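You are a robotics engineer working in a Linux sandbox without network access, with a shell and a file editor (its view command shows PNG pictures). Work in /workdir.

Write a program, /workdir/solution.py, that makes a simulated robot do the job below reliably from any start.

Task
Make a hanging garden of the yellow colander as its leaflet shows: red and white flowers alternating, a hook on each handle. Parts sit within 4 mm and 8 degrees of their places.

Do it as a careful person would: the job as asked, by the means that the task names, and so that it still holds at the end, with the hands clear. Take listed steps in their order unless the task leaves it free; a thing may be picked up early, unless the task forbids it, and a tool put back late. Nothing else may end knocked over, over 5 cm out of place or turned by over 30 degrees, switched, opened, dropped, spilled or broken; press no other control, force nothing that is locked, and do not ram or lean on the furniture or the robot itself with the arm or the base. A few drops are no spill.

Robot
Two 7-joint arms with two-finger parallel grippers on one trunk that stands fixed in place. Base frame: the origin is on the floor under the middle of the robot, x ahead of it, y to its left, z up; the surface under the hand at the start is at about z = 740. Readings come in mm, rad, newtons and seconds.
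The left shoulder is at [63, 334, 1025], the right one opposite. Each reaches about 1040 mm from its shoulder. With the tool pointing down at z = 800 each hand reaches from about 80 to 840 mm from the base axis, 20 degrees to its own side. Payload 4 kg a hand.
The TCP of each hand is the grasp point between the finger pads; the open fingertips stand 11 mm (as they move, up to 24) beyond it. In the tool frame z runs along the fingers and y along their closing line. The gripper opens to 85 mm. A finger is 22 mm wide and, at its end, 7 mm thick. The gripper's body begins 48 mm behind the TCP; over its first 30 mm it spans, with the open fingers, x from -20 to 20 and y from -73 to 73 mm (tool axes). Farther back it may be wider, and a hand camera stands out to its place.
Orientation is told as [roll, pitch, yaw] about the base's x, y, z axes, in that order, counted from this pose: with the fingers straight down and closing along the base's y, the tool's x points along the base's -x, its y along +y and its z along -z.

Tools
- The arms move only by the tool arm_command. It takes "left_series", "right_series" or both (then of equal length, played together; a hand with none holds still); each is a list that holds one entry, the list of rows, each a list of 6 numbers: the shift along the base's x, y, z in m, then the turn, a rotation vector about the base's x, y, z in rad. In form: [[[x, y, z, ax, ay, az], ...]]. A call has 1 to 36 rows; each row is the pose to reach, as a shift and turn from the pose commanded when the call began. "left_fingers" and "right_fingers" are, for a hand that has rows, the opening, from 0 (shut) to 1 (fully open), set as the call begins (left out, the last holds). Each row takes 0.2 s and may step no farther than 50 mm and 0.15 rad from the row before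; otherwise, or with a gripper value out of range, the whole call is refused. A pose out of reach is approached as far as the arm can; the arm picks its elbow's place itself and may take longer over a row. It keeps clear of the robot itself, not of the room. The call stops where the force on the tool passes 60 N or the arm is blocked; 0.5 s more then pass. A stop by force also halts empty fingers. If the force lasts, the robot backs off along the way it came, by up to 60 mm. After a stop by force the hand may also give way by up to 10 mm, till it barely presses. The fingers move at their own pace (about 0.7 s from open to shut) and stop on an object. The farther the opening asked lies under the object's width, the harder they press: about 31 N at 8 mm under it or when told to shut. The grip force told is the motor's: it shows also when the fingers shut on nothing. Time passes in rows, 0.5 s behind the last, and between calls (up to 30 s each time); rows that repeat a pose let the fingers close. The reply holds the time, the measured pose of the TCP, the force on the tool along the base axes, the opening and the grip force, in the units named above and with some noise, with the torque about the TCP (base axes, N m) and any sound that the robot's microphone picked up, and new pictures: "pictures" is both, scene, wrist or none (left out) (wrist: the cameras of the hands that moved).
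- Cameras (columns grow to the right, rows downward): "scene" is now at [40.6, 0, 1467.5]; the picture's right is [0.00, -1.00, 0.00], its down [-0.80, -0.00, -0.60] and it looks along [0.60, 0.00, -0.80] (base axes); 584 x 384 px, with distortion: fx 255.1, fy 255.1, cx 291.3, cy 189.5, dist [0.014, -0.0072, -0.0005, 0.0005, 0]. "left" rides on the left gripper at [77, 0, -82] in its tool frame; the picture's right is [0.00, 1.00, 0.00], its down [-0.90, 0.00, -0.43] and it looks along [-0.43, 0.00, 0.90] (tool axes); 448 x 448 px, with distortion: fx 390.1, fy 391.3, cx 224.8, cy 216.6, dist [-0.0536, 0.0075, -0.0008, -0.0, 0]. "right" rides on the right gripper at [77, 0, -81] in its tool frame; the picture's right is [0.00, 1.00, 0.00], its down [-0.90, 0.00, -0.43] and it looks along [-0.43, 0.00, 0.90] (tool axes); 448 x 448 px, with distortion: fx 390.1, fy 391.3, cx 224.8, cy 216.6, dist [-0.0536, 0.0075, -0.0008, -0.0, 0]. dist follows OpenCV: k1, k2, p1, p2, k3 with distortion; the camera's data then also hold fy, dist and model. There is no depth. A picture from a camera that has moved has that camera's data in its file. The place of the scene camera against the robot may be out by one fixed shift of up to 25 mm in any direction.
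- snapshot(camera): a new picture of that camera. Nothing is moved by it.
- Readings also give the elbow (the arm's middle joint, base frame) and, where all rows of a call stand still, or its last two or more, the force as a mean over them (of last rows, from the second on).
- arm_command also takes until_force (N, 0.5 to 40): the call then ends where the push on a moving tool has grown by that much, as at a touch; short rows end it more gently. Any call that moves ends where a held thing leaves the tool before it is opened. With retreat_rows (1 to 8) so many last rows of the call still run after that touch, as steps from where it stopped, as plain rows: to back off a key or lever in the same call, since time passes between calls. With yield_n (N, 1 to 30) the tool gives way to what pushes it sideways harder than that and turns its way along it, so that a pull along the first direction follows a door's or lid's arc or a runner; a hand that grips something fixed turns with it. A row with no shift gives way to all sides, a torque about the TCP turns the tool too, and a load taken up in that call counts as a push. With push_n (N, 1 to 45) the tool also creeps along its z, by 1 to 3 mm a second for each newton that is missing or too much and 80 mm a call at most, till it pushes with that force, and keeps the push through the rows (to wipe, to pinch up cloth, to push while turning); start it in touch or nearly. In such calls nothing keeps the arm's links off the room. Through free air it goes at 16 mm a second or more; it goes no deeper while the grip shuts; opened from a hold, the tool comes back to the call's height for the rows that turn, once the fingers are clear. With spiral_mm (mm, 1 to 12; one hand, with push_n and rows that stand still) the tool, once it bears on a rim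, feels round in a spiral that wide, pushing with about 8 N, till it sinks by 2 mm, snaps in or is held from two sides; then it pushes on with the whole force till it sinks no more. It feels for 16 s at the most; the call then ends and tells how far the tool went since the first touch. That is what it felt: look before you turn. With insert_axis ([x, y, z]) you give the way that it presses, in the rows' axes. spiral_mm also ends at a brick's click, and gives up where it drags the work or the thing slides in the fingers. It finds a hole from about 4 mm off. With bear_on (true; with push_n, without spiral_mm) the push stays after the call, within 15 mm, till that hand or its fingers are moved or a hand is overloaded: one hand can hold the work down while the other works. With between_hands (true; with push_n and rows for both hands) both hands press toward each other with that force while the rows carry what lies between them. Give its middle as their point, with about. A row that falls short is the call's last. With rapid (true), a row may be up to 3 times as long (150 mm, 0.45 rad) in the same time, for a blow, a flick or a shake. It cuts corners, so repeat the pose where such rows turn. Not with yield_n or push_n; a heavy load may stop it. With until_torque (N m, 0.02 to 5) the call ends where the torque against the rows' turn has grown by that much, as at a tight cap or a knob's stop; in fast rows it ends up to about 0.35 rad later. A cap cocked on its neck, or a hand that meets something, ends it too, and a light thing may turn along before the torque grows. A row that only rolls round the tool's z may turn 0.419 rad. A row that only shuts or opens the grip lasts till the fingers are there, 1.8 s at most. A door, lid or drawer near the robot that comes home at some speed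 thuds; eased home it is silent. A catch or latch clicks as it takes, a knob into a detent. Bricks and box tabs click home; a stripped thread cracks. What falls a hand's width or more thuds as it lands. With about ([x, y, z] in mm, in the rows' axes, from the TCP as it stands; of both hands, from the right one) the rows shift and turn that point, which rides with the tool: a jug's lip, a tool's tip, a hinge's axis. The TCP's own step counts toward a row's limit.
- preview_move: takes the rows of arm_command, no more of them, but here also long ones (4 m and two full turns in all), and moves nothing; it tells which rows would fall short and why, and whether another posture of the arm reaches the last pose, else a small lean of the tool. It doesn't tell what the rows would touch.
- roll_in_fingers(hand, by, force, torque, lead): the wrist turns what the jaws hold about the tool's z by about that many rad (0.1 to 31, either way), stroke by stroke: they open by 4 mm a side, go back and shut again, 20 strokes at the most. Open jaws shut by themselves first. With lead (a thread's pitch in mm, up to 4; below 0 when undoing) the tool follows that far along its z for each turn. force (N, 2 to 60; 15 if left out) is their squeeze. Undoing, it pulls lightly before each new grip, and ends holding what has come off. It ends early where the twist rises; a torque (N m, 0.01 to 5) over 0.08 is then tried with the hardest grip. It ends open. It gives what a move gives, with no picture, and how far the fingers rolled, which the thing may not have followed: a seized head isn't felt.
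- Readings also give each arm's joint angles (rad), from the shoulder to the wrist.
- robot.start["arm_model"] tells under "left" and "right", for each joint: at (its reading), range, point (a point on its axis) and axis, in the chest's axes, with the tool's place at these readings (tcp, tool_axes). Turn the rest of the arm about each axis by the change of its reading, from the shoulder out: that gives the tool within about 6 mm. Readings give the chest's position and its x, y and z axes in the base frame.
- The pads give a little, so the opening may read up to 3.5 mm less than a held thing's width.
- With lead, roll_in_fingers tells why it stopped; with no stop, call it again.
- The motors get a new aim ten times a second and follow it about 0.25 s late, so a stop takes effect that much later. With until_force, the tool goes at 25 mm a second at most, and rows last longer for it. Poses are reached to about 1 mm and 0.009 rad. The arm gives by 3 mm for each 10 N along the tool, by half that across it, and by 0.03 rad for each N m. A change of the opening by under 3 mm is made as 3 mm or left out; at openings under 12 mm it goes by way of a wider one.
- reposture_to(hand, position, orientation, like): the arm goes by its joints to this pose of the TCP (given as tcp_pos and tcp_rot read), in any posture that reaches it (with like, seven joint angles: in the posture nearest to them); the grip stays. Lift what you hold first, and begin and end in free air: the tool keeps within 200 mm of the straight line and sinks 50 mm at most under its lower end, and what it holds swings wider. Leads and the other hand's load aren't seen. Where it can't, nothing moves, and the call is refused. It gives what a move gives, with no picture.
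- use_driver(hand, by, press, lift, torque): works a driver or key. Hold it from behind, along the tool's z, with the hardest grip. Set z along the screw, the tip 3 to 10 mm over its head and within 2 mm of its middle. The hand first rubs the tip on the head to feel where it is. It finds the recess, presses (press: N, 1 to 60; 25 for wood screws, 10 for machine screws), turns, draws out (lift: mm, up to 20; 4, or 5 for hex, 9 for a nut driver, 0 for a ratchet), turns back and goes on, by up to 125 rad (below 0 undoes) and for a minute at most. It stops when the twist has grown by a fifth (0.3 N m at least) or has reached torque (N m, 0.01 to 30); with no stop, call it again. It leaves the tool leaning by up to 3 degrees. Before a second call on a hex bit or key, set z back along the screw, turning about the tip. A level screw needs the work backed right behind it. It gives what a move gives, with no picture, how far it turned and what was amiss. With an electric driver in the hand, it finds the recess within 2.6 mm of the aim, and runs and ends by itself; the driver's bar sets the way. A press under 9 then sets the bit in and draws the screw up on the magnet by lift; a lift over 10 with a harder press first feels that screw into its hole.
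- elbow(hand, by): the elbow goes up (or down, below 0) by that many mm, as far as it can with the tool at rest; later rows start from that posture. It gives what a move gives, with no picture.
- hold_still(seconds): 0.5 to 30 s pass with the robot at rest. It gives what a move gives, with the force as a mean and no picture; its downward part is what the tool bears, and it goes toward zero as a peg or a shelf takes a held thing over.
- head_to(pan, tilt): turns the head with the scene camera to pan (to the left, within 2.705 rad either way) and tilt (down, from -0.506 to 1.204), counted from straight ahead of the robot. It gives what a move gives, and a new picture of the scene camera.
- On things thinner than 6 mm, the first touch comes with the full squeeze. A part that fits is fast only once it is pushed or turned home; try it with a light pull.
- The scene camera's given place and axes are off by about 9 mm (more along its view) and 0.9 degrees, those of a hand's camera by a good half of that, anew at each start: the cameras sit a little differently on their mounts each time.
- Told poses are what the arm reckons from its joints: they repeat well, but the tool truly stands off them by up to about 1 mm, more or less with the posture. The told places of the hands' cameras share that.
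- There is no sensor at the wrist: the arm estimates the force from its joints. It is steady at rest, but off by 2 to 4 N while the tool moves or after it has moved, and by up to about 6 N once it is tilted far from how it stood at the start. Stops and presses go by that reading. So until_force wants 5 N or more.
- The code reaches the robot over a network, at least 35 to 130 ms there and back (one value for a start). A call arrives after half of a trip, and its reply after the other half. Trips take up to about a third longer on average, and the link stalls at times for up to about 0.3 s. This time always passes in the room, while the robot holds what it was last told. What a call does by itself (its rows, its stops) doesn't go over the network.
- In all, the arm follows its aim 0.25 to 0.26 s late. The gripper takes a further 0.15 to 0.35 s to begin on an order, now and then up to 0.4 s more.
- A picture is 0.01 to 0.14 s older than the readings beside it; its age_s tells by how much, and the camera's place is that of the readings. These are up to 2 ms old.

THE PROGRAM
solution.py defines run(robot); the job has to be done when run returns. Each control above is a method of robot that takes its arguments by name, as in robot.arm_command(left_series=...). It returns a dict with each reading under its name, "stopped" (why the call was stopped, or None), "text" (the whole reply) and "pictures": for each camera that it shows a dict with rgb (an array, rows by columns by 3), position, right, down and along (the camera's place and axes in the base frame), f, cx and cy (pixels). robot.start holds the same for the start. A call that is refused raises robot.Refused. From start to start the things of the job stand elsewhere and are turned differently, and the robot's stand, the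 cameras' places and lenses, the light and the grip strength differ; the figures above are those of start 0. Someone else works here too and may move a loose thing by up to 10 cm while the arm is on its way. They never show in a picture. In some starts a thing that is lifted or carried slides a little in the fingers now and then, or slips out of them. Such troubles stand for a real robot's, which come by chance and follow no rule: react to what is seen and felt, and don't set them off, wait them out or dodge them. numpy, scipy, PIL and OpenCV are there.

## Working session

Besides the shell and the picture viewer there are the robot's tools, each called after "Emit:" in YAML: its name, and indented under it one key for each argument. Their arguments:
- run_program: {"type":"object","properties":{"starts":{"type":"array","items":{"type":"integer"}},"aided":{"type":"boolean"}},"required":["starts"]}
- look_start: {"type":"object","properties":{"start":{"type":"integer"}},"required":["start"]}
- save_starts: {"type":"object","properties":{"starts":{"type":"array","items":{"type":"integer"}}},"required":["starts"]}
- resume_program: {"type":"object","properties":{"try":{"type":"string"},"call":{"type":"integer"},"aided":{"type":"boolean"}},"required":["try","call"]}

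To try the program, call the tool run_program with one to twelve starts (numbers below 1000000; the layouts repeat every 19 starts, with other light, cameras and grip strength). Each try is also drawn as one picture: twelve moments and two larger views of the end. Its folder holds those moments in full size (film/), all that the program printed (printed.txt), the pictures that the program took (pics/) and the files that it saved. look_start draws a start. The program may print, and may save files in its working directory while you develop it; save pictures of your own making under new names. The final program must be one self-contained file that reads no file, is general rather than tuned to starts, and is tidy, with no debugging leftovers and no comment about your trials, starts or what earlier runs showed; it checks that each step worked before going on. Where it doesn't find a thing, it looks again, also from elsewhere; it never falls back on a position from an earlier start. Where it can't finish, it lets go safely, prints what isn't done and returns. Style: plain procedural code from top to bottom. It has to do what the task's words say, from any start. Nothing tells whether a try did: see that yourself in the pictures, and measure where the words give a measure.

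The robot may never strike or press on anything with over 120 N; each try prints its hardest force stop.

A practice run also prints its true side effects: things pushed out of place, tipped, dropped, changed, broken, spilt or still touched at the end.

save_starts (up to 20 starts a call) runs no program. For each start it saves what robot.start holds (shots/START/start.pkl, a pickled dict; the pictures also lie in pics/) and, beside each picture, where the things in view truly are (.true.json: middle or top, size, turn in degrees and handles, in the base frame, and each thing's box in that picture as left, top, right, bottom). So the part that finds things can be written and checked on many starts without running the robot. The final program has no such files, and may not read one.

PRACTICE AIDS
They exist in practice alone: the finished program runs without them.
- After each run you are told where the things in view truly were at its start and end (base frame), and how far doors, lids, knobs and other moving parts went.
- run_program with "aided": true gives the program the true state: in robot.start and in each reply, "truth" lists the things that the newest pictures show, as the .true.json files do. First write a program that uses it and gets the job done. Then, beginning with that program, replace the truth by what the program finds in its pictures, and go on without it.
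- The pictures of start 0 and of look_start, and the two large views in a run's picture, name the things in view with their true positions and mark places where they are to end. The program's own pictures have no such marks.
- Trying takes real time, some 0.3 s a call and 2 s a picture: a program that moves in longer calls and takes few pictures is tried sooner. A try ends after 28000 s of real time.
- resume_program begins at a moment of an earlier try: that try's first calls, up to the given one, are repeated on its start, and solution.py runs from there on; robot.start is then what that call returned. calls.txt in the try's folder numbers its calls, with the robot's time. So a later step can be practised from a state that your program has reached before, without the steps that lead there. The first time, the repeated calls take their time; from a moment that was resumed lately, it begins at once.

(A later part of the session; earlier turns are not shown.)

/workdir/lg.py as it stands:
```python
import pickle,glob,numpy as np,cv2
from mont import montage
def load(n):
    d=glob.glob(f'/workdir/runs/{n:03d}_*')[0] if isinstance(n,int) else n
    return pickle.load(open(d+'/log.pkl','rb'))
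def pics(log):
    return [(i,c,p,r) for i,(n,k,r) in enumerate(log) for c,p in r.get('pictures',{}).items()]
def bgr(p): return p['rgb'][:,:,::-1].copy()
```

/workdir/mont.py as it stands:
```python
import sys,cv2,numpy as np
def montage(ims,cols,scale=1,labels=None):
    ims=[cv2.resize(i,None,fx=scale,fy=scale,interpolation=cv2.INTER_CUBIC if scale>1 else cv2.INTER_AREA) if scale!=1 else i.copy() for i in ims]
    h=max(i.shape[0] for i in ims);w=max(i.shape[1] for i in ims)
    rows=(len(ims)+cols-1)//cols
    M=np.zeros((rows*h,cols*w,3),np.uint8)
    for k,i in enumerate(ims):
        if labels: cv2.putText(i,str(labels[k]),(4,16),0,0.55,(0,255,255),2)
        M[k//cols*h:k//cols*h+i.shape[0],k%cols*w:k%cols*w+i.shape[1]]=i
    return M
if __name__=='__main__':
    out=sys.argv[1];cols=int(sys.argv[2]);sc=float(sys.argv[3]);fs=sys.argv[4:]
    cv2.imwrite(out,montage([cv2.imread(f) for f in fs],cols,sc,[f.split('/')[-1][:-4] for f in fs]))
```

Emit:
run_program:
  starts: [1,3,4,5,6,7,8,9,10,11,12,13]
  aided: true

```text
start 1: the program ran to its end; ended at 976 s after 583 calls; force stops 0; side effects: none; picture: runs/015_start1/film.png
truly, at the start (base frame, mm): yellow colander middle [546.0, 30.0, 805.0], turned -81.0 degrees; blue cup stopper middle [748.0, 36.0, 756.0], turned -25.0 degrees; cork pot disc middle [528.0, 359.0, 751.0], turned 104.0 degrees; clay watering cup middle [800.0, 347.0, 780.0], turned 60.0 degrees; round drain pad middle [890.0, 322.0, 750.0], turned -141.0 degrees; white flower plug middle [855.0, -310.0, 788.0], turned -58.0 degrees; red flower plug middle [431.0, -418.0, 788.0], turned -167.0 degrees; little clay pot middle [524.0, -198.0, 767.0], turned -85.0 degrees; white flower plug middle [450.0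, -294.0, 788.0], turned -71.0 degrees; little clay pot middle [665.0, -516.0, 767.0], turned -43.0 degrees; red flower plug middle [576.0, -558.0, 788.0], turned -39.0 degrees; little clay pot middle [532.0, -311.0, 767.0], turned -78.0 degrees; large steel hook middle [756.0, -294.0, 770.0], turned -92.0 degrees; little clay pot middle [716.0, -184.0, 767.0], turned 51.0 degrees; red flower plug middle [628.0, -204.0, 788.0], turned 127.0 degrees; little clay pot middle [644.0, -293.0, 767.0], turned -97.0 degrees
truly, at the end (base frame, mm): yellow colander middle [546.0, 30.0, 805.0], turned -81.0 degrees; blue cup stopper middle [547.0, 28.0, 911.0], turned -55.0 degrees; cork pot disc middle [546.0, 29.0, 875.0], turned 99.0 degrees; clay watering cup middle [546.0, 29.0, 864.0], turned 30.0 degrees; white flower plug middle [470.0, 19.0, 882.0], turned -47.0 degrees; red flower plug middle [498.0, 91.0, 882.0], turned 168.0 degrees; little clay pot middle [621.0, 40.0, 857.0], turned -96.0 degrees; white flower plug middle [594.0, -29.0, 882.0], turned 19.0 degrees; little clay pot middle [573.0, 102.0, 857.0], turned 47.0 degrees; red flower plug middle [519.0, -42.0, 882.0], turned 25.0 degrees; little clay pot middle [497.0, 90.0, 857.0], turned -104.0 degrees; large steel hook middle [567.0, -104.0, 845.0], turned -81.0 degrees; little clay pot middle [470.0, 19.0, 857.0], turned 5.0 degrees; red flower plug middle [621.0, 40.0, 882.0], turned 157.0 degrees; little clay pot middle [518.0, -42.0, 857.0], turned -78.0 degrees; little clay pot middle [594.0, -29.0, 857.0], turned -70.0 degrees

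start 3: the program ran to its end; ended at 789 s after 471 calls; force stops 0; side effects: none; picture: runs/015_start3/film.png
truly, at the start (base frame, mm): yellow colander middle [584.0, 60.0, 805.0], turned -90.0 degrees; blue cup stopper middle [747.0, 543.0, 756.0], turned 10.0 degrees; cork pot disc middle [495.0, 392.0, 751.0], turned -92.0 degrees; clay watering cup middle [753.0, 194.0, 780.0], turned -154.0 degrees; round drain pad middle [758.0, 391.0, 750.0], turned 127.0 degrees; white flower plug middle [412.0, -71.0, 788.0], turned -26.0 degrees; red flower plug middle [836.0, -376.0, 788.0], turned -171.0 degrees; little clay pot middle [565.0, -260.0, 767.0], turned -111.0 degrees; white flower plug middle [524.0, -347.0, 788.0], turned -3.0 degrees; little clay pot middle [891.0, -234.0, 767.0], turned 70.0 degrees; red flower plug middle [681.0, -148.0, 788.0], turned 117.0 degrees; little clay pot middle [327.0, 18.0, 767.0], turned 76.0 degrees; large steel hook middle [766.0, -207.0, 770.0], turned -98.0 degrees; little clay pot middle [646.0, -473.0, 767.0], turned -149.0 degrees; red flower plug middle [794.0, -479.0, 788.0], turned 99.0 degrees; little clay pot middle [679.0, -223.0, 767.0], turned -89.0 degrees
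truly, at the end (base frame, mm): yellow colander middle [584.0, 60.0, 805.0], turned -90.0 degrees; blue cup stopper middle [585.0, 61.0, 911.0], turned -40.0 degrees; cork pot disc middle [584.0, 61.0, 875.0], turned -151.0 degrees; clay watering cup middle [584.0, 61.0, 864.0], turned 176.0 degrees; white flower plug middle [508.0, 62.0, 882.0], turned -47.0 degrees; red flower plug middle [546.0, 128.0, 882.0], turned 159.0 degrees; little clay pot middle [622.0, -6.0, 857.0], turned -31.0 degrees; white flower plug middle [620.0, 127.0, 882.0], turned 16.0 degrees; little clay pot middle [545.0, -4.0, 857.0], turned 99.0 degrees; red flower plug middle [544.0, -4.0, 882.0], turned 147.0 degrees; little clay pot middle [621.0, 127.0, 857.0], turned -171.0 degrees; large steel hook middle [766.0, -207.0, 770.0], turned -98.0 degrees; little clay pot middle [546.0, 128.0, 857.0], turned 171.0 degrees; red flower plug middle [661.0, 61.0, 882.0], turned 168.0 degrees; little clay pot middle [507.0, 62.0, 857.0], turned -149.0 degrees; little clay pot middle [660.0, 61.0, 857.0], turned -105.0 degrees
Not done: no hook can be reached

start 4: the program ran to its end; ended at 842 s after 519 calls; force stops 0; side effects: cp plant0 broken; cp plant1 broken; picture: runs/015_start4/film.png
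truly, at the start (base frame, mm): yellow colander middle [503.0, 137.0, 805.0], turned -179.0 degrees; blue cup stopper middle [867.0, 506.0, 756.0], turned 99.0 degrees; cork pot disc middle [482.0, 464.0, 751.0], turned 137.0 degrees; clay watering cup middle [895.0, 424.0, 780.0], turned 179.0 degrees; round drain pad middle [737.0, 362.0, 750.0], turned -17.0 degrees; white flower plug middle [725.0, -355.0, 788.0], turned -50.0 degrees; red flower plug middle [556.0, -187.0, 788.0], turned -177.0 degrees; little clay pot middle [433.0, -306.0, 767.0], turned -142.0 degrees; white flower plug middle [537.0, -299.0, 788.0], turned -84.0 degrees; little clay pot middle [526.0, -416.0, 767.0], turned -167.0 degrees; red flower plug middle [676.0, -83.0, 788.0], turned -119.0 degrees; little clay pot middle [644.0, -219.0, 767.0], turned -94.0 degrees; large steel hook middle [758.0, -135.0, 770.0], turned -95.0 degrees; little clay pot middle [716.0, 44.0, 767.0], turned 17.0 degrees; red flower plug middle [872.0, -149.0, 788.0], turned 175.0 degrees; little clay pot middle [620.0, -321.0, 767.0], turned 151.0 degrees
truly, at the end (base frame, mm): yellow colander middle [503.0, 137.0, 805.0], turned -179.0 degrees; blue cup stopper middle [503.0, 139.0, 911.0], turned 89.0 degrees; cork pot disc middle [503.0, 138.0, 875.0], turned 121.0 degrees; clay watering cup middle [503.0, 139.0, 864.0], turned -170.0 degrees; white flower plug middle [503.0, 216.0, 882.0], turned -19.0 degrees; red flower plug middle [556.0, -187.0, 788.0], turned -174.0 degrees; little clay pot middle [438.0, 100.0, 857.0], turned -47.0 degrees; white flower plug middle [570.0, 103.0, 882.0], turned 16.0 degrees; little clay pot middle [569.0, 102.0, 857.0], turned 152.0 degrees; red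 flower plug middle [570.0, 179.0, 882.0], turned -77.0 degrees; little clay pot middle [435.0, 175.0, 857.0], turned -126.0 degrees; little clay pot middle [569.0, 179.0, 857.0], turned 77.0 degrees; red flower plug middle [872.0, -149.0, 788.0], turned 175.0 degrees; little clay pot middle [505.0, 62.0, 857.0], turned -129.0 degrees; little clay pot middle [502.0, 216.0, 857.0], turned -137.0 degrees; white flower plug middle [438.0, 100.0, 882.0], turned 127.0 degrees
skipped red 2
skipped red 4
Not done: no hook can be reached

start 5: the program ran to its end; ended at 968 s after 553 calls; force stops 0; side effects: none; picture: runs/015_start5/film.png
truly, at the start (base frame, mm): yellow colander middle [421.0, -19.0, 805.0], turned -3.0 degrees; blue cup stopper middle [681.0, 296.0, 756.0], turned -110.0 degrees; cork pot disc middle [504.0, 354.0, 751.0], turned 5.0 degrees; clay watering cup middle [624.0, 157.0, 780.0], turned 135.0 degrees; round drain pad middle [865.0, 215.0, 750.0], turned 43.0 degrees; white flower plug middle [647.0, -284.0, 788.0], turned -68.0 degrees; red flower plug middle [601.0, -386.0, 788.0], turned -35.0 degrees; little clay pot middle [519.0, -333.0, 767.0], turned -79.0 degrees; white flower plug middle [489.0, -438.0, 788.0], turned 178.0 degrees; little clay pot middle [913.0, -345.0, 767.0], turned 95.0 degrees; red flower plug middle [666.0, -494.0, 788.0], turned 70.0 degrees; little clay pot middle [601.0, -201.0, 767.0], turned -111.0 degrees; large steel hook middle [756.0, -259.0, 770.0], turned -86.0 degrees; little clay pot middle [747.0, -144.0, 767.0], turned -108.0 degrees; red flower plug middle [779.0, -477.0, 788.0], turned -54.0 degrees; little clay pot middle [420.0, -264.0, 767.0], turned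 -166.0 degrees
truly, at the end (base frame, mm): yellow colander middle [421.0, -18.0, 805.0], turned -3.0 degrees; blue cup stopper middle [423.0, -16.0, 911.0], turned -149.0 degrees; cork pot disc middle [422.0, -17.0, 875.0], turned -58.0 degrees; clay watering cup middle [422.0, -16.0, 864.0], turned 115.0 degrees; white flower plug middle [426.0, -93.0, 882.0], turned 1.0 degrees; red flower plug middle [491.0, -51.0, 882.0], turned 75.0 degrees; little clay pot middle [354.0, 19.0, 857.0], turned -82.0 degrees; white flower plug middle [355.0, 20.0, 882.0], turned -171.0 degrees; little clay pot middle [358.0, -57.0, 857.0], turned -6.0 degrees; red flower plug middle [358.0, -56.0, 882.0], turned 120.0 degrees; little clay pot middle [491.0, -51.0, 857.0], turned -160.0 degrees; large steel hook middle [284.0, -10.0, 845.0], turned 177.0 degrees; little clay pot middle [419.0, 62.0, 857.0], turned -153.0 degrees; red flower plug middle [419.0, 61.0, 882.0], turned 86.0 degrees; little clay pot middle [426.0, -93.0, 857.0], turned -96.0 degrees; little clay pot middle [487.0, 23.0, 857.0], turned 108.0 degrees

start 6: the program ran to its end; ended at 987 s after 579 calls; force stops 0; side effects: cp plant1 broken; cp plant4 broken; cp plant5 broken; picture: runs/015_start6/film.png
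truly, at the start (base frame, mm): yellow colander middle [481.0, 99.0, 805.0], turned 115.0 degrees; blue cup stopper middle [704.0, 38.0, 756.0], turned -156.0 degrees; cork pot disc middle [506.0, 450.0, 751.0], turned 100.0 degrees; clay watering cup middle [737.0, 135.0, 780.0], turned 52.0 degrees; round drain pad middle [713.0, 297.0, 750.0], turned 51.0 degrees; white flower plug middle [756.0, -451.0, 788.0], turned -115.0 degrees; red flower plug middle [391.0, -166.0, 788.0], turned 17.0 degrees; little clay pot middle [511.0, -139.0, 767.0], turned -18.0 degrees; white flower plug middle [440.0, -363.0, 788.0], turned 13.0 degrees; little clay pot middle [680.0, -137.0, 767.0], turned -63.0 degrees; red flower plug middle [551.0, -430.0, 788.0], turned 172.0 degrees; little clay pot middle [484.0, -281.0, 767.0], turned 154.0 degrees; large steel hook middle [733.0, -232.0, 770.0], turned -80.0 degrees; little clay pot middle [822.0, -234.0, 767.0], turned 90.0 degrees; red flower plug middle [744.0, -47.0, 788.0], turned -8.0 degrees; little clay pot middle [629.0, -357.0, 767.0], turned 82.0 degrees
truly, at the end (base frame, mm): yellow colander middle [480.0, 100.0, 805.0], turned 115.0 degrees; blue cup stopper middle [481.0, 100.0, 911.0], turned -141.0 degrees; cork pot disc middle [479.0, 100.0, 875.0], turned 50.0 degrees; clay watering cup middle [480.0, 101.0, 864.0], turned 42.0 degrees; round drain pad middle [714.0, 299.0, 750.0], turned 43.0 degrees; white flower plug middle [492.0, 178.0, 882.0], turned 15.0 degrees; red flower plug middle [467.0, 26.0, 882.0], turned 46.0 degrees; little clay pot middle [539.0, 53.0, 857.0], turned -97.0 degrees; white flower plug middle [408.0, 75.0, 882.0], turned 125.0 degrees; little clay pot middle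 [551.0, 128.0, 857.0], turned -13.0 degrees; red flower plug middle [551.0, 129.0, 882.0], turned -114.0 degrees; little clay pot middle [421.0, 150.0, 857.0], turned 95.0 degrees; large steel hook middle [539.0, -24.0, 845.0], turned -64.0 degrees; little clay pot middle [492.0, 177.0, 857.0], turned -179.0 degrees; red flower plug middle [422.0, 150.0, 882.0], turned -33.0 degrees; little clay pot middle [408.0, 75.0, 857.0], turned 32.0 degrees

start 7: the program ran to its end; ended at 950 s after 544 calls; force stops 0; side effects: cp plant0 broken; cp plant1 broken; cp plant5 broken; picture: runs/015_start7/film.png
truly, at the start (base frame, mm): yellow colander middle [547.0, 54.0, 805.0], turned -93.0 degrees; blue cup stopper middle [746.0, 103.0, 756.0], turned -177.0 degrees; cork pot disc middle [490.0, 434.0, 751.0], turned -114.0 degrees; clay watering cup middle [768.0, 336.0, 780.0], turned 55.0 degrees; round drain pad middle [820.0, 501.0, 750.0], turned -61.0 degrees; white flower plug middle [564.0, -351.0, 788.0], turned 18.0 degrees; red flower plug middle [388.0, -291.0, 788.0], turned -176.0 degrees; little clay pot middle [372.0, -156.0, 767.0], turned 156.0 degrees; white flower plug middle [665.0, -511.0, 788.0], turned -90.0 degrees; little clay pot middle [740.0, 22.0, 767.0], turned 65.0 degrees; red flower plug middle [627.0, -256.0, 788.0], turned -140.0 degrees; little clay pot middle [822.0, -319.0, 767.0], turned 43.0 degrees; large steel hook middle [731.0, -266.0, 770.0], turned -104.0 degrees; little clay pot middle [613.0, -162.0, 767.0], turned 91.0 degrees; red flower plug middle [407.0, -452.0, 788.0], turned 122.0 degrees; little clay pot middle [738.0, -147.0, 767.0], turned -103.0 degrees
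truly, at the end (base frame, mm): yellow colander middle [547.0, 54.0, 805.0], turned -93.0 degrees; blue cup stopper middle [548.0, 54.0, 911.0], turned -117.0 degrees; cork pot disc middle [547.0, 55.0, 875.0], turned -153.0 degrees; clay watering cup middle [548.0, 54.0, 864.0], turned 25.0 degrees; white flower plug middle [590.0, 118.0, 882.0], turned 75.0 degrees; red flower plug middle [506.0, -11.0, 882.0], turned 143.0 degrees; little clay pot middle [514.0, 123.0, 857.0], turned -104.0 degrees; white flower plug middle [665.0, -511.0, 788.0], turned -103.0 degrees; little clay pot middle [506.0, -9.0, 857.0], turned 34.0 degrees; red flower plug middle [514.0, 124.0, 882.0], turned -160.0 degrees; little clay pot middle [583.0, -14.0, 857.0], turned -7.0 degrees; large steel hook middle [542.0, -81.0, 845.0], turned -93.0 degrees; little clay pot middle [472.0, 59.0, 857.0], turned 143.0 degrees; red flower plug middle [626.0, 50.0, 882.0], turned 99.0 degrees; little clay pot middle [589.0, 118.0, 857.0], turned -23.0 degrees; little clay pot middle [625.0, 50.0, 857.0], turned 112.0 degrees

start 8: the program ran to its end; ended at 395 s after 236 calls; force stops 0; side effects: cp pot3 is still touched; picture: runs/015_start8/film.png
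truly, at the start (base frame, mm): yellow colander middle [565.0, 90.0, 805.0], turned -92.0 degrees; blue cup stopper middle [752.0, 276.0, 756.0], turned 129.0 degrees; cork pot disc middle [523.0, 412.0, 751.0], turned -21.0 degrees; clay watering cup middle [735.0, 355.0, 780.0], turned 94.0 degrees; round drain pad middle [758.0, 522.0, 750.0], turned -2.0 degrees; white flower plug middle [415.0, -329.0, 788.0], turned -79.0 degrees; red flower plug middle [812.0, -382.0, 788.0], turned 75.0 degrees; little clay pot middle [332.0, -206.0, 767.0], turned -111.0 degrees; white flower plug middle [684.0, -451.0, 788.0], turned -173.0 degrees; little clay pot middle [539.0, -229.0, 767.0], turned -173.0 degrees; red flower plug middle [639.0, -340.0, 788.0], turned -58.0 degrees; little clay pot middle [445.0, -140.0, 767.0], turned -162.0 degrees; large steel hook middle [733.0, -220.0, 770.0], turned -103.0 degrees; little clay pot middle [702.0, -108.0, 767.0], turned 78.0 degrees; red flower plug middle [893.0, -284.0, 788.0], turned -49.0 degrees; little clay pot middle [519.0, -312.0, 767.0], turned 169.0 degrees
truly, at the end (base frame, mm): yellow colander middle [565.0, 90.0, 805.0], turned -92.0 degrees; blue cup stopper middle [752.0, 276.0, 756.0], turned 129.0 degrees; cork pot disc middle [549.0, 114.0, 899.0], turned -12.0 degrees; clay watering cup middle [556.0, 105.0, 823.0], turned 43.0 degrees; round drain pad middle [823.0, 528.0, 750.0], turned 7.0 degrees; white flower plug middle [415.0, -329.0, 788.0], turned -79.0 degrees; red flower plug middle [812.0, -382.0, 788.0], turned 75.0 degrees; little clay pot middle [332.0, -206.0, 767.0], turned -111.0 degrees; white flower plug middle [684.0, -451.0, 788.0], turned -173.0 degrees; little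 clay pot middle [539.0, -229.0, 767.0], turned -173.0 degrees; red flower plug middle [639.0, -340.0, 788.0], turned -58.0 degrees; little clay pot middle [596.0, -13.0, 1063.0], turned 152.0 degrees; large steel hook middle [733.0, -220.0, 770.0], turned -103.0 degrees; little clay pot middle [622.0, 72.0, 817.0], turned -29.0 degrees; red flower plug middle [893.0, -284.0, 788.0], turned -49.0 degrees; little clay pot middle [519.0, -312.0, 767.0], turned 169.0 degrees
skipped pad None
Not done: the colander was lost from sight

start 9: the program ran to its end; ended at 945 s after 570 calls; force stops 0; side effects: none; picture: runs/015_start9/film.png
truly, at the start (base frame, mm): yellow colander middle [510.0, -134.0, 805.0], turned 165.0 degrees; blue cup stopper middle [884.0, 152.0, 756.0], turned 153.0 degrees; cork pot disc middle [478.0, 231.0, 751.0], turned -65.0 degrees; clay watering cup middle [828.0, 325.0, 780.0], turned -173.0 degrees; round drain pad middle [707.0, 273.0, 750.0], turned -86.0 degrees; white flower plug middle [694.0, -576.0, 788.0], turned -95.0 degrees; red flower plug middle [497.0, -471.0, 788.0], turned -44.0 degrees; little clay pot middle [837.0, -508.0, 767.0], turned -78.0 degrees; white flower plug middle [592.0, -560.0, 788.0], turned -80.0 degrees; little clay pot middle [639.0, -341.0, 767.0], turned 96.0 degrees; red flower plug middle [416.0, -600.0, 788.0], turned -135.0 degrees; little clay pot middle [387.0, -356.0, 767.0], turned 15.0 degrees; large steel hook middle [734.0, -361.0, 770.0], turned -94.0 degrees; little clay pot middle [726.0, -685.0, 767.0], turned -120.0 degrees; red flower plug middle [688.0, -503.0, 788.0], turned -87.0 degrees; little clay pot middle [607.0, -433.0, 767.0], turned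 42.0 degrees
truly, at the end (base frame, mm): yellow colander middle [510.0, -134.0, 805.0], turned 165.0 degrees; blue cup stopper middle [511.0, -133.0, 911.0], turned 164.0 degrees; cork pot disc middle [510.0, -135.0, 875.0], turned -75.0 degrees; clay watering cup middle [511.0, -133.0, 864.0], turned 138.0 degrees; white flower plug middle [492.0, -209.0, 882.0], turned 25.0 degrees; red flower plug middle [531.0, -61.0, 882.0], turned 88.0 degrees; little clay pot middle [438.0, -155.0, 857.0], turned -9.0 degrees; white flower plug middle [458.0, -80.0, 882.0], turned -50.0 degrees; little clay pot middle [531.0, -62.0, 857.0], turned -174.0 degrees; red flower plug middle [566.0, -189.0, 882.0], turned 14.0 degrees; little clay pot middle [457.0, -80.0, 857.0], turned -15.0 degrees; large steel hook middle [380.0, -97.0, 845.0], turned 164.0 degrees; little clay pot middle [565.0, -189.0, 857.0], turned -151.0 degrees; red flower plug middle [437.0, -154.0, 882.0], turned -48.0 degrees; little clay pot middle [585.0, -115.0, 857.0], turned 70.0 degrees; little clay pot middle [491.0, -210.0, 857.0], turned -134.0 degrees

start 10: the program ran to its end; ended at 450 s after 259 calls; force stops 0; side effects: cp pot4 is still touched; picture: runs/015_start10/film.png
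truly, at the start (base frame, mm): yellow colander middle [525.0, -62.0, 805.0], turned -180.0 degrees; blue cup stopper middle [462.0, 189.0, 756.0], turned -86.0 degrees; cork pot disc middle [811.0, 294.0, 751.0], turned 81.0 degrees; clay watering cup middle [558.0, 404.0, 780.0], turned -52.0 degrees; round drain pad middle [729.0, 49.0, 750.0], turned -70.0 degrees; white flower plug middle [664.0, -608.0, 788.0], turned 140.0 degrees; red flower plug middle [481.0, -244.0, 788.0], turned 99.0 degrees; little clay pot middle [516.0, -629.0, 767.0], turned 93.0 degrees; white flower plug middle [331.0, -315.0, 788.0], turned 147.0 degrees; little clay pot middle [591.0, -236.0, 767.0], turned -113.0 degrees; red flower plug middle [631.0, -400.0, 788.0], turned -105.0 degrees; little clay pot middle [460.0, -510.0, 767.0], turned 141.0 degrees; large steel hook middle [734.0, -283.0, 770.0], turned -103.0 degrees; little clay pot middle [545.0, -374.0, 767.0], turned 66.0 degrees; red flower plug middle [757.0, -543.0, 788.0], turned -103.0 degrees; little clay pot middle [754.0, -626.0, 767.0], turned 1.0 degrees
truly, at the end (base frame, mm): yellow colander middle [525.0, -59.0, 805.0], turned -179.0 degrees; blue cup stopper middle [462.0, 189.0, 756.0], turned -86.0 degrees; cork pot disc middle [500.0, 0.0, 910.0], turned 63.0 degrees; clay watering cup middle [514.0, -86.0, 816.0], turned -135.0 degrees; round drain pad middle [523.0, -55.0, 782.0], turned -88.0 degrees; white flower plug middle [664.0, -608.0, 788.0], turned 140.0 degrees; red flower plug middle [481.0, -244.0, 788.0], turned 99.0 degrees; little clay pot middle [538.0, -122.0, 821.0], turned 76.0 degrees; white flower plug middle [331.0, -315.0, 788.0], turned 147.0 degrees; little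 clay pot middle [591.0, -236.0, 767.0], turned -113.0 degrees; red flower plug middle [631.0, -400.0, 788.0], turned -105.0 degrees; little clay pot middle [460.0, -510.0, 767.0], turned 141.0 degrees; large steel hook middle [734.0, -283.0, 770.0], turned -103.0 degrees; little clay pot middle [393.0, -400.0, 1064.0], turned 73.0 degrees; red flower plug middle [757.0, -543.0, 788.0], turned -103.0 degrees; little clay pot middle [754.0, -626.0, 767.0], turned 1.0 degrees
Not done: the colander was lost from sight

start 11: the program ran to its end; ended at 927 s after 562 calls; force stops 0; side effects: none; picture: runs/015_start11/film.png
truly, at the start (base frame, mm): yellow colander middle [473.0, 114.0, 805.0], turned 175.0 degrees; blue cup stopper middle [759.0, 601.0, 756.0], turned 86.0 degrees; cork pot disc middle [479.0, 402.0, 751.0], turned -12.0 degrees; clay watering cup middle [761.0, 430.0, 780.0], turned -130.0 degrees; round drain pad middle [689.0, 318.0, 750.0], turned 138.0 degrees; white flower plug middle [837.0, -352.0, 788.0], turned 145.0 degrees; red flower plug middle [480.0, -493.0, 788.0], turned -23.0 degrees; little clay pot middle [428.0, -321.0, 767.0], turned 98.0 degrees; white flower plug middle [723.0, -293.0, 788.0], turned 68.0 degrees; little clay pot middle [544.0, -97.0, 767.0], turned -66.0 degrees; red flower plug middle [588.0, -449.0, 788.0], turned -2.0 degrees; little clay pot middle [375.0, -73.0, 767.0], turned -28.0 degrees; large steel hook middle [696.0, -123.0, 770.0], turned -82.0 degrees; little clay pot middle [566.0, -354.0, 767.0], turned 106.0 degrees; red flower plug middle [533.0, -255.0, 788.0], turned -66.0 degrees; little clay pot middle [811.0, -246.0, 767.0], turned -128.0 degrees
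truly, at the end (base frame, mm): yellow colander middle [469.0, 117.0, 805.0], turned 176.0 degrees; blue cup stopper middle [468.0, 124.0, 916.0], turned 36.0 degrees; cork pot disc middle [466.0, 126.0, 879.0], turned -59.0 degrees; clay watering cup middle [466.0, 127.0, 868.0], turned -171.0 degrees; white flower plug middle [531.0, 163.0, 888.0], turned 170.0 degrees; red flower plug middle [534.0, 86.0, 882.0], turned 112.0 degrees; little clay pot middle [468.0, 49.0, 855.0], turned 177.0 degrees; white flower plug middle [400.0, 160.0, 891.0], turned 73.0 degrees; little clay pot middle [530.0, 166.0, 863.0], turned 6.0 degrees; red flower plug middle [403.0, 84.0, 884.0], turned 45.0 degrees; little clay pot middle [465.0, 201.0, 868.0], turned -44.0 degrees; large steel hook middle [332.0, 123.0, 845.0], turned -180.0 degrees; little clay pot middle [402.0, 87.0, 859.0], turned 174.0 degrees; red flower plug middle [464.0, 200.0, 893.0], turned 55.0 degrees; little clay pot middle [400.0, 163.0, 866.0], turned -160.0 degrees; little clay pot middle [533.0, 89.0, 857.0], turned 154.0 degrees

start 12: the program ran to its end; ended at 988 s after 595 calls; force stops 0; side effects: cp plant1 broken; picture: runs/015_start12/film.png
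truly, at the start (base frame, mm): yellow colander middle [544.0, -33.0, 805.0], turned -90.0 degrees; blue cup stopper middle [754.0, 174.0, 756.0], turned 9.0 degrees; cork pot disc middle [432.0, 281.0, 751.0], turned 174.0 degrees; clay watering cup middle [735.0, 409.0, 780.0], turned 178.0 degrees; round drain pad middle [753.0, 290.0, 750.0], turned -14.0 degrees; white flower plug middle [889.0, -385.0, 788.0], turned 39.0 degrees; red flower plug middle [393.0, -401.0, 788.0], turned -24.0 degrees; little clay pot middle [370.0, -549.0, 767.0], turned -58.0 degrees; white flower plug middle [482.0, -504.0, 788.0], turned 152.0 degrees; little clay pot middle [669.0, -483.0, 767.0], turned 143.0 degrees; red flower plug middle [718.0, -186.0, 788.0], turned 77.0 degrees; little clay pot middle [455.0, -294.0, 767.0], turned -134.0 degrees; large steel hook middle [759.0, -408.0, 770.0], turned -92.0 degrees; little clay pot middle [651.0, -302.0, 767.0], turned -91.0 degrees; red flower plug middle [680.0, -619.0, 788.0], turned 52.0 degrees; little clay pot middle [486.0, -613.0, 767.0], turned 175.0 degrees
truly, at the end (base frame, mm): yellow colander middle [544.0, -33.0, 805.0], turned -90.0 degrees; blue cup stopper middle [547.0, -34.0, 911.0], turned -1.0 degrees; cork pot disc middle [544.0, -34.0, 875.0], turned 150.0 degrees; clay watering cup middle [546.0, -34.0, 864.0], turned 128.0 degrees; white flower plug middle [469.0, -35.0, 882.0], turned 35.0 degrees; red flower plug middle [508.0, -102.0, 882.0], turned -45.0 degrees; little clay pot middle [507.0, 34.0, 857.0], turned -74.0 degrees; white flower plug middle [584.0, 31.0, 882.0], turned -167.0 degrees; little clay pot middle [622.0, -35.0, 857.0], turned 133.0 degrees; red flower plug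 middle [623.0, -35.0, 882.0], turned 27.0 degrees; little clay pot middle [583.0, -102.0, 857.0], turned -34.0 degrees; large steel hook middle [547.0, -170.0, 845.0], turned -90.0 degrees; little clay pot middle [584.0, 31.0, 857.0], turned -32.0 degrees; red flower plug middle [508.0, 33.0, 882.0], turned 52.0 degrees; little clay pot middle [468.0, -35.0, 857.0], turned -131.0 degrees; little clay pot middle [508.0, -101.0, 857.0], turned -42.0 degrees

start 13: the program ran to its end; ended at 1090 s after 1194 calls; force stops 0; side effects: cp pot5 is still touched; picture: runs/015_start13/film.png
truly, at the start (base frame, mm): yellow colander middle [588.0, -21.0, 805.0], turned -77.0 degrees; blue cup stopper middle [842.0, 270.0, 756.0], turned -118.0 degrees; cork pot disc middle [557.0, 298.0, 751.0], turned 89.0 degrees; clay watering cup middle [743.0, 300.0, 780.0], turned -100.0 degrees; round drain pad middle [784.0, 441.0, 750.0], turned -36.0 degrees; white flower plug middle [783.0, -515.0, 788.0], turned -173.0 degrees; red flower plug middle [847.0, -341.0, 788.0], turned 18.0 degrees; little clay pot middle [522.0, -541.0, 767.0], turned 171.0 degrees; white flower plug middle [416.0, -454.0, 788.0], turned 146.0 degrees; little clay pot middle [560.0, -292.0, 767.0], turned -91.0 degrees; red flower plug middle [521.0, -411.0, 788.0], turned -25.0 degrees; little clay pot middle [395.0, -338.0, 767.0], turned -99.0 degrees; large steel hook middle [762.0, -318.0, 770.0], turned -90.0 degrees; little clay pot middle [703.0, -234.0, 767.0], turned 174.0 degrees; red flower plug middle [630.0, -372.0, 788.0], turned -88.0 degrees; little clay pot middle [601.0, -527.0, 767.0], turned -90.0 degrees
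truly, at the end (base frame, mm): yellow colander middle [588.0, -21.0, 805.0], turned -77.0 degrees; blue cup stopper middle [842.0, 270.0, 756.0], turned -118.0 degrees; cork pot disc middle [572.0, 16.0, 882.0], turned 48.0 degrees; clay watering cup middle [720.0, 247.0, 762.0], turned -32.0 degrees; round drain pad middle [588.0, -22.0, 782.0], turned -76.0 degrees; white flower plug middle [783.0, -515.0, 788.0], turned -173.0 degrees; red flower plug middle [847.0, -341.0, 788.0], turned 18.0 degrees; little clay pot middle [522.0, -541.0, 767.0], turned 171.0 degrees; white flower plug middle [416.0, -454.0, 788.0], turned 146.0 degrees; little clay pot middle [560.0, -292.0, 767.0], turned -91.0 degrees; red flower plug middle [521.0, -411.0, 788.0], turned -25.0 degrees; little clay pot middle [395.0, -338.0, 767.0], turned -99.0 degrees; large steel hook middle [762.0, -318.0, 770.0], turned -90.0 degrees; little clay pot middle [703.0, -234.0, 767.0], turned 174.0 degrees; red flower plug middle [630.0, -372.0, 788.0], turned -88.0 degrees; little clay pot middle [586.0, -66.0, 1061.0], turned -57.0 degrees
skipped cup None
Not done: maximum recursion depth exceeded
```

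```bash
cd /workdir; for s in 1 3 4 5 6 7 9 11 12; do echo "== $s"; awk '/^[0-9]+ (red|white|pot|pad|cup|disc|stopper|hook) /{k=$2} (k=="red"||k=="white") && /  grip/{printf "%s:%s/%s ", k,$3,$4} END{print ""}' runs/015_start$s/log.txt; done; grep -c . runs/015_start*/log.txt | tr '\n' ' '; grep -h "stopped\|after\|STOP\|REFUSED\|aside\|seen None" /dev/null runs/015_start*/log.txt -H | cut -c10-190
```

```text
== 1
red:40.00/4.70 white:40.00/5.20 white:40.30/4.30 red:40.00/4.50 red:39.60/4.70 white:40.30/4.70 
== 3
white:39.60/5.10 red:39.60/4.30 red:39.60/4.90 white:40.00/4.30 white:40.00/4.60 red:40.00/4.90 
== 4
red:39.20/6.00 white:40.00/4.80 white:40.00/0.90 red:40.00/0.90 white:39.60/5.30 
== 5
white:39.90/5.40 red:39.50/5.10 red:39.90/6.50 white:39.50/6.10 white:39.90/5.60 red:39.90/6.20 
== 6
red:40.50/6.10 white:39.10/2.20 white:39.40/6.60 red:38.80/5.60 red:39.10/2.90 red:40.10/4.70 white:40.10/1.40 
== 7
white:39.20/1.70 red:38.90/2.70 red:39.50/5.90 white:39.20/2.20 white:37.20/24.00 red:39.20/1.00 
== 9
white:40.10/5.40 red:44.90/17.90 red:40.10/5.10 red:40.10/4.90 white:39.40/6.20 white:40.10/5.90 red:40.10/4.80 
== 11
white:40.00/6.30 red:40.00/4.60 red:40.70/5.20 white:40.00/5.80 white:40.70/5.50 red:40.00/5.50 
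== 12
white:42.00/12.10 white:38.80/2.70 red:40.10/5.20 red:40.10/5.50 white:40.10/5.70 white:42.40/10.60 white:38.80/3.80 red:39.50/4.50 
runs/015_start1/log.txt:223 runs/015_start10/log.txt:70 runs/015_start11/log.txt:220 runs/015_start12/log.txt:230 runs/015_start13/log.txt:44 runs/015_start3/log.txt:183 runs/015_start4/log.txt:196 runs/015_start5/log.txt:209 runs/015_start6/log.txt:229 runs/015_start7/log.txt:214 runs/015_start8/log.txt:65 runs/015_start9/log.txt:217 start1/log.txt:84 aside cup [680.0 200.0 739.2] ((merit, 50.93), (take_merit, 25.96), (hand, left), (heading, 0.00), (lean, 0.30), (put_heading, 5.76))
start1/log.txt:190   seen None
start1/log.txt:258   down [0.5 -0.7 6.5] stopped in row 8 (right hand): the force on the tool changed by as much as was asked; the commanded pose now lies on the row's line, as far 
start1/log.txt:303   down [0.2 -0.5 -0.4] stopped in row 8 (right hand): the force on the tool changed by as much as was asked; the commanded pose now lies on the row's line, as far
start10/log.txt:160   down [0.4 -1.3 6.0] stopped in row 11 (left hand): the force on the tool changed by as much as was asked; the commanded pose now lies on the row's line, as far
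start11/log.txt:157   down [1.2 -1.0 5.3] stopped in row 11 (left hand): the force on the tool changed by as much as was asked; the commanded pose now lies on the row's line, as far
start11/log.txt:178   down [0.3 0.4 6.8] stopped in row 8 (left hand): the force on the tool changed by as much as was asked; the commanded pose now lies on the row's line, as far a
start11/log.txt:200   down [-0.3 -0.3 9.4] stopped in row 7 (left hand): the force on the tool changed by as much as was asked; the commanded pose now lies on the row's line, as far
start11/log.txt:248   down [0.8 -0.2 7.8] stopped in row 8 (right hand): the force on the tool changed by as much as was asked; the commanded pose now lies on the row's line, as far
start11/log.txt:294   down [-0.6 -0.8 3.8] stopped in row 8 (right hand): the force on the tool changed by as much as was asked; the commanded pose now lies on the row's line, as fa
start11/log.txt:317   down [2.3 0.3 7.1] stopped in row 9 (right hand): the force on the tool changed by as much as was asked; the commanded pose now lies on the row's line, as far 
start11/log.txt:344   down [0.5 -1.3 6.0] stopped in row 9 (right hand): the force on the tool changed by as much as was asked; the commanded pose now lies on the row's line, as far
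start11/log.txt:470   down [0.1 -0.6 5.6] stopped in row 4 (left hand): the force on the tool changed by as much as was asked; the commanded pose now lies on the row's line, as far 
start11/log.txt:515 REFUSED right ([278.7 141.1 1009.7], -1.14, 0.90)
start12/log.txt:287 REFUSED right ([498.8 -113.6 1001.8], 1.05, 0.85)
start12/log.txt:306 STOP arm_command stopped in row 5 (right hand): the held thing left the tool; the commanded pose is now the measured one
start12/log.txt:309 STOP arm_command stopped in row 1 (right hand): the held thing left the tool; the commanded pose is now the measured one
start12/log.txt:310   carry stopped stopped in row 1 (right hand): the held thing left the tool; the commanded pose is now the measured one [477.6 -502.3 894.4] T[8.4 -1.7 -155.4] y
start12/log.txt:315   seen None
start12/log.txt:394   seen None
start12/log.txt:429 STOP arm_command stopped in row 5 (right hand): the held thing left the tool; the commanded pose is now the measured one
start12/log.txt:431 STOP arm_command stopped in row 4 (right hand): the held thing left the tool; the commanded pose is now the measured one
start12/log.txt:432   lift stopped stopped in row 4 (right hand): the held thing left the tool; [0.5 -0.2 50.1] T[2.8 -0.9 29.5] yaw 36 tilt 1
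start12/log.txt:436   after T[0.8 -0.9 0.5] yaw 35 tilt 0
start13/log.txt:94 STOP arm_command stopped in row 5 (left hand): the held thing left the tool; the commanded pose is now the measured one
start13/log.txt:154 STOP arm_command stopped in row 4 (left hand): the held thing left the tool; the commanded pose is now the measured one
start13/log.txt:155   carry stopped stopped in row 4 (left hand): the held thing left the tool; the commanded pose is now the measured one [738.0 299.7 967.8] T[-17.0 -53.7 -238.8] 
start3/log.txt:94 STOP arm_command stopped in row 5 (left hand): the held thing left the tool; the commanded pose is now the measured one
start4/log.txt:93 STOP arm_command stopped in row 5 (left hand): the held thing left the tool; the commanded pose is now the measured one
start4/log.txt:130 STOP arm_command stopped in row 4 (left hand): the held thing left the tool; the commanded pose is now the measured one
start4/log.txt:131   carry stopped stopped in row 4 (left hand): the held thing left the tool; the commanded pose is now the measured one [476.5 461.5 938.9] T[6.5 3.5 -198.9] yaw 1
start4/log.txt:380 STOP arm_command stopped in row 5 (right hand): the held thing left the tool; the commanded pose is now the measured one
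start4/log.txt:404 STOP arm_command stopped in row 5 (right hand): the held thing left the tool; the commanded pose is now the measured one
start4/log.txt:406 STOP arm_command stopped in row 4 (right hand): the held thing left the tool; the commanded pose is now the measured one
start4/log.txt:407   lift stopped stopped in row 4 (right hand): the held thing left the tool; [-0.5 -0.1 44.7] T[0.4 0.3 1.0] yaw -174 tilt 0
start4/log.txt:411   after T[0.4 0.3 1.0] yaw -174 tilt 0
start4/log.txt:415   seen None
start4/log.txt:422   seen None
start4/log.txt:429   seen None
start4/log.txt:436   seen None
start4/log.txt:443   seen None
start4/log.txt:450   seen None
start4/log.txt:457   seen None
start5/log.txt:169   down [-0.6 -0.5 -0.3] stopped in row 8 (left hand): the force on the tool changed by as much as was asked; the commanded pose now lies on the row's line, as far
start5/log.txt:191   down [0.0 -0.2 0.7] stopped in row 8 (left hand): the force on the tool changed by as much as was asked; the commanded pose now lies on the row's line, as far a
start5/log.txt:503 REFUSED right ([248.8 80.7 1009.1], -1.18, 0.90)
start6/log.txt:94 STOP arm_command stopped in row 5 (left hand): the held thing left the tool; the commanded pose is now the measured one
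start6/log.txt:96 STOP arm_command stopped in row 4 (left hand): the held thing left the tool; the commanded pose is now the measured one
start6/log.txt:97   lift stopped stopped in row 4 (left hand): the held thing left the tool;  [-0.6 0.0 41.2] T[0.2 0.1 0.9] yaw 49 tilt 0
start6/log.txt:101   after T[0.2 0.1 0.9] yaw 49 tilt 0
start6/log.txt:110 STOP arm_command stopped in row 5 (left hand): the held thing left the tool; the commanded pose is now the measured one
start6/log.txt:277   down [0.0 -0.1 -0.1] stopped in row 8 (right hand): the force on the tool changed by as much as was asked; the commanded pose now lies on the row's line, as far
start6/log.txt:337 STOP arm_command stopped in row 5 (right hand): the held thing left the tool; the commanded pose is now the measured one
start6/log.txt:386 STOP arm_command stopped in row 5 (right hand): the held thing left the tool; the commanded pose is now the measured one
start6/log.txt:388 STOP arm_command stopped in row 2 (right hand): the held thing left the tool; the commanded pose is now the measured one
start6/log.txt:389   lift stopped stopped in row 2 (right hand): the held thing left the tool; [-0.3 0.0 16.5] T[2.5 1.3 0.9] yaw -7 tilt 0
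start6/log.txt:393   after T[2.5 0.3 0.9] yaw -7 tilt 0
start6/log.txt:449 STOP arm_command stopped in row 5 (right hand): the held thing left the tool; the commanded pose is now the measured one
start7/log.txt:94 STOP arm_command stopped in row 5 (left hand): the held thing left the tool; the commanded pose is now the measured one
start7/log.txt:293 STOP arm_command stopped in row 5 (right hand): the held thing left the tool; the commanded pose is now the measured one
start7/log.txt:316 STOP arm_command stopped in row 5 (right hand): the held thing left the tool; the commanded pose is now the measured one
start7/log.txt:365 STOP arm_command stopped in row 5 (right hand): the held thing left the tool; the commanded pose is now the measured one
start7/log.txt:389 STOP arm_command stopped in row 5 (right hand): the held thing left the tool; the commanded pose is now the measured one
start7/log.txt:414 STOP arm_command stopped in row 5 (right hand): the held thing left the tool; the commanded pose is now the measured one
start8/log.txt:118   seen None
start8/log.txt:216 REFUSED right ([648.2 79.2 1003.1], -0.35, 0.45)
start8/log.txt:228 REFUSED left ([537.0 63.4 1132.7], 0.33, 0.44)
start9/log.txt:331 STOP arm_command stopped in row 5 (right hand): the held thing left the tool; the commanded pose is now the measured one
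```

```bash
cd /workdir; for s in 4 6 7 9 12; do echo "== $s"; awk '/^[0-9]+ (red|white|pot|pad|cup|disc|stopper|hook) /{k=$2} (k=="red"||k=="white") && (/  grip/||/  close/||/^[0-9]+ (red|white)/||/  down/){print}' runs/015_start$s/log.txt | cut -c1-110 | awk '/^[0-9]+ (red|white)/{printf "\n%s %s %s%s %s %s%s l%s | ", $1,$2,$4,$5,$6,$7,$8,$9} /  close/{printf "%s %s T%s%s %s | ", $6,$11,$7,$8,""} /  grip/{printf "%s %s/%s", $1,$3,$4} /  down/{printf " | dz %s", $5}'; echo; done
```

```text
== 4

323 red [675.9-83.1] right [20.060.0] l0.30 | 0.68 -119 TT[1.10.1  | 333 39.20/6.00 | dz -0.6]
345 white [725.0-354.1] right [0.030.0] l0.30 | 0.70 -50 TT[1.2-1.0  | 356 40.00/4.80 | dz -0.3]
369 white [537.2-298.5] right [0.0100.0] l0.30 | 0.71 -84 TT[1.1-0.1  | 380 40.00/0.90 | dz -0.5]
394 red [555.4-187.0] right [20.00.0] l0.30 | 0.66 -177 TT[0.40.3  | 404 40.00/0.90
411 red [555.5-189.1] right [20.00.0] l0.30 | 
418 red [555.7-186.9] right [20.00.0] l0.30 | 
425 red [555.4-187.0] right [20.00.0] l0.30 | 
432 red [555.3-186.9] right [20.060.0] l0.30 | 
439 red [556.0-186.9] right [20.060.0] l0.30 | 
446 red [554.5-186.5] right [20.060.0] l0.30 | 
453 red [555.8-186.5] right [20.060.0] l0.30 | 
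460 white [333.0-63.4] right [40.050.0] l0.30 | 0.71 16 TT[237.0166.6  | 469 39.60/5.30 | dz -0.3]
== 6

302 red [552.6-427.7] right [350.060.0] l0.30 | 0.68 172 TT[0.90.1  | 312 40.50/6.10 | dz 0.2]
325 white [753.6-450.6] right [350.0120.0] l0.30 | 0.64 -115 TT[0.70.2  | 337 39.10/2.20 | dz -1.0]
351 white [594.7-285.5] right [0.0110.0] l0.30 | 0.70 13 TT[-155.6-77.2  | 362 39.40/6.60 | dz -0.2]
376 red [745.0-47.8] right [20.0350.0] l0.30 | 0.72 -8 TT[0.50.3  | 386 38.80/5.60
393 red [745.2-45.5] right [20.0350.0] l0.30 | 0.42 -7 TT[0.8-1.7  | 402 39.10/2.90 | dz -0.3]
414 red [387.5-165.6] right [30.060.0] l0.30 | 0.71 17 TT[0.5-0.1  | 425 40.10/4.70 | dz -0.4]
438 white [440.9-361.8] right [0.0110.0] l0.30 | 0.71 13 TT[-0.1-0.5  | 449 40.10/1.40 | dz 0.2]
== 7

283 white [565.7-351.8] right [0.060.0] l0.30 | 0.71 18 TT[-1.0-0.4  | 293 39.20/1.70 | dz -1.5]
305 red [406.8-450.6] right [340.0320.0] l0.30 | 0.66 122 TT[-0.5-0.7  | 316 38.90/2.70 | dz -0.3]
328 red [626.5-256.7] right [10.0350.0] l0.30 | 0.66 -140 TT[-0.7-0.5  | 339 39.50/5.90 | dz -0.3]
353 white [665.0-513.7] right [340.090.0] l0.30 | 0.70 -90 TT[-0.70.0  | 365 39.20/2.20 | dz -1.2]
378 white [819.3-416.4] right [350.020.0] l0.30 | 0.60 -103 TT[-154.4-94.7  | 389 37.20/24.00 | dz 0.2]
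403 red [389.9-290.4] right [10.0330.0] l0.15 | 0.60 -176 TT[-0.30.4  | 414 39.20/1.00 | dz -0.2]
== 9

297 white [808.2-588.4] right [340.020.0] l0.30 | 0.68 -95 TT[-113.911.5  | 307 40.10/5.40 | dz -0.3]
320 red [498.5-471.9] right [340.0110.0] l0.30 | 0.72 -44 TT[0.30.6  | 331 44.90/17.90
332 red [496.9-471.8] right [340.0110.0] l0.30 | 0.69 -43 TT[0.7-0.1  | 342 40.10/5.10 | dz -0.6]
354 red [416.5-601.8] right [320.0110.0] l0.30 | 0.73 -135 TT[0.6-0.4  | 365 40.10/4.90 | dz -0.7]
379 white [594.3-561.2] right [340.010.0] l0.30 | 0.67 -80 TT[0.60.5  | 390 39.40/6.20 | dz -0.4]
403 white [694.0-575.9] right [290.050.0] l0.30 | 0.72 -95 TT[0.7-0.5  | 414 40.10/5.90 | dz -0.5]
426 red [687.9-501.4] right [340.020.0] l0.45 | 0.71 -87 TT[-0.30.5  | 437 40.10/4.80 | dz -0.5]
== 12

296 white [481.0-504.7] right [340.030.0] l0.30 | 0.67 152 TT[1.2-0.6  | 306 42.00/12.10
310 white [545.1-430.0] right [350.030.0] l0.30 | 
318 white [482.3-503.8] right [340.030.0] l0.30 | 0.42 142 TT[0.9-0.6  | 327 38.80/2.70 | dz -0.4]
340 red [717.3-185.0] right [10.0320.0] l0.30 | 0.73 77 TT[0.7-0.3  | 350 40.10/5.20 | dz -0.1]
363 red [680.3-618.9] right [330.0330.0] l0.30 | 0.72 52 TT[0.2-1.1  | 374 40.10/5.50 | dz 0.2]
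388 white [545.2-429.9] right [350.090.0] l0.30 | 
397 white [549.0-420.6] right [350.090.0] l0.30 | 0.71 39 TT[340.335.3  | 406 40.10/5.70 | dz 0.1]
418 white [889.3-385.3] right [20.020.0] l0.60 | 0.71 39 TT[0.8-0.9  | 429 42.40/10.60
436 white [887.8-384.8] right [20.020.0] l0.45 | 0.55 35 TT[1.30.5  | 446 38.80/3.80 | dz -0.6]
458 red [391.6-400.2] right [350.0330.0] l0.15 | 0.70 -24 TT[1.4-1.1  | 469 39.50/4.50 | dz -0.5]
```

```bash
cd /workdir; python - <<'E'
from lg import *
ims=[];lab=[]
for s,idx in ((7,(290,294,313,317,390,414)),(9,(328,332)),(4,(377,381,401,405))):
    L=load(f'runs/015_start{s}'); P={i:p for i,c,p,r in pics(L)}
    for i in idx:
        j=min(P,key=lambda j:abs(j-i)); ims.append(bgr(P[j])); lab.append(f'{s}:{j}')
cv2.imwrite('v/a.png',montage(ims,4,0.85,lab))
E
```

```text
(no output)
```

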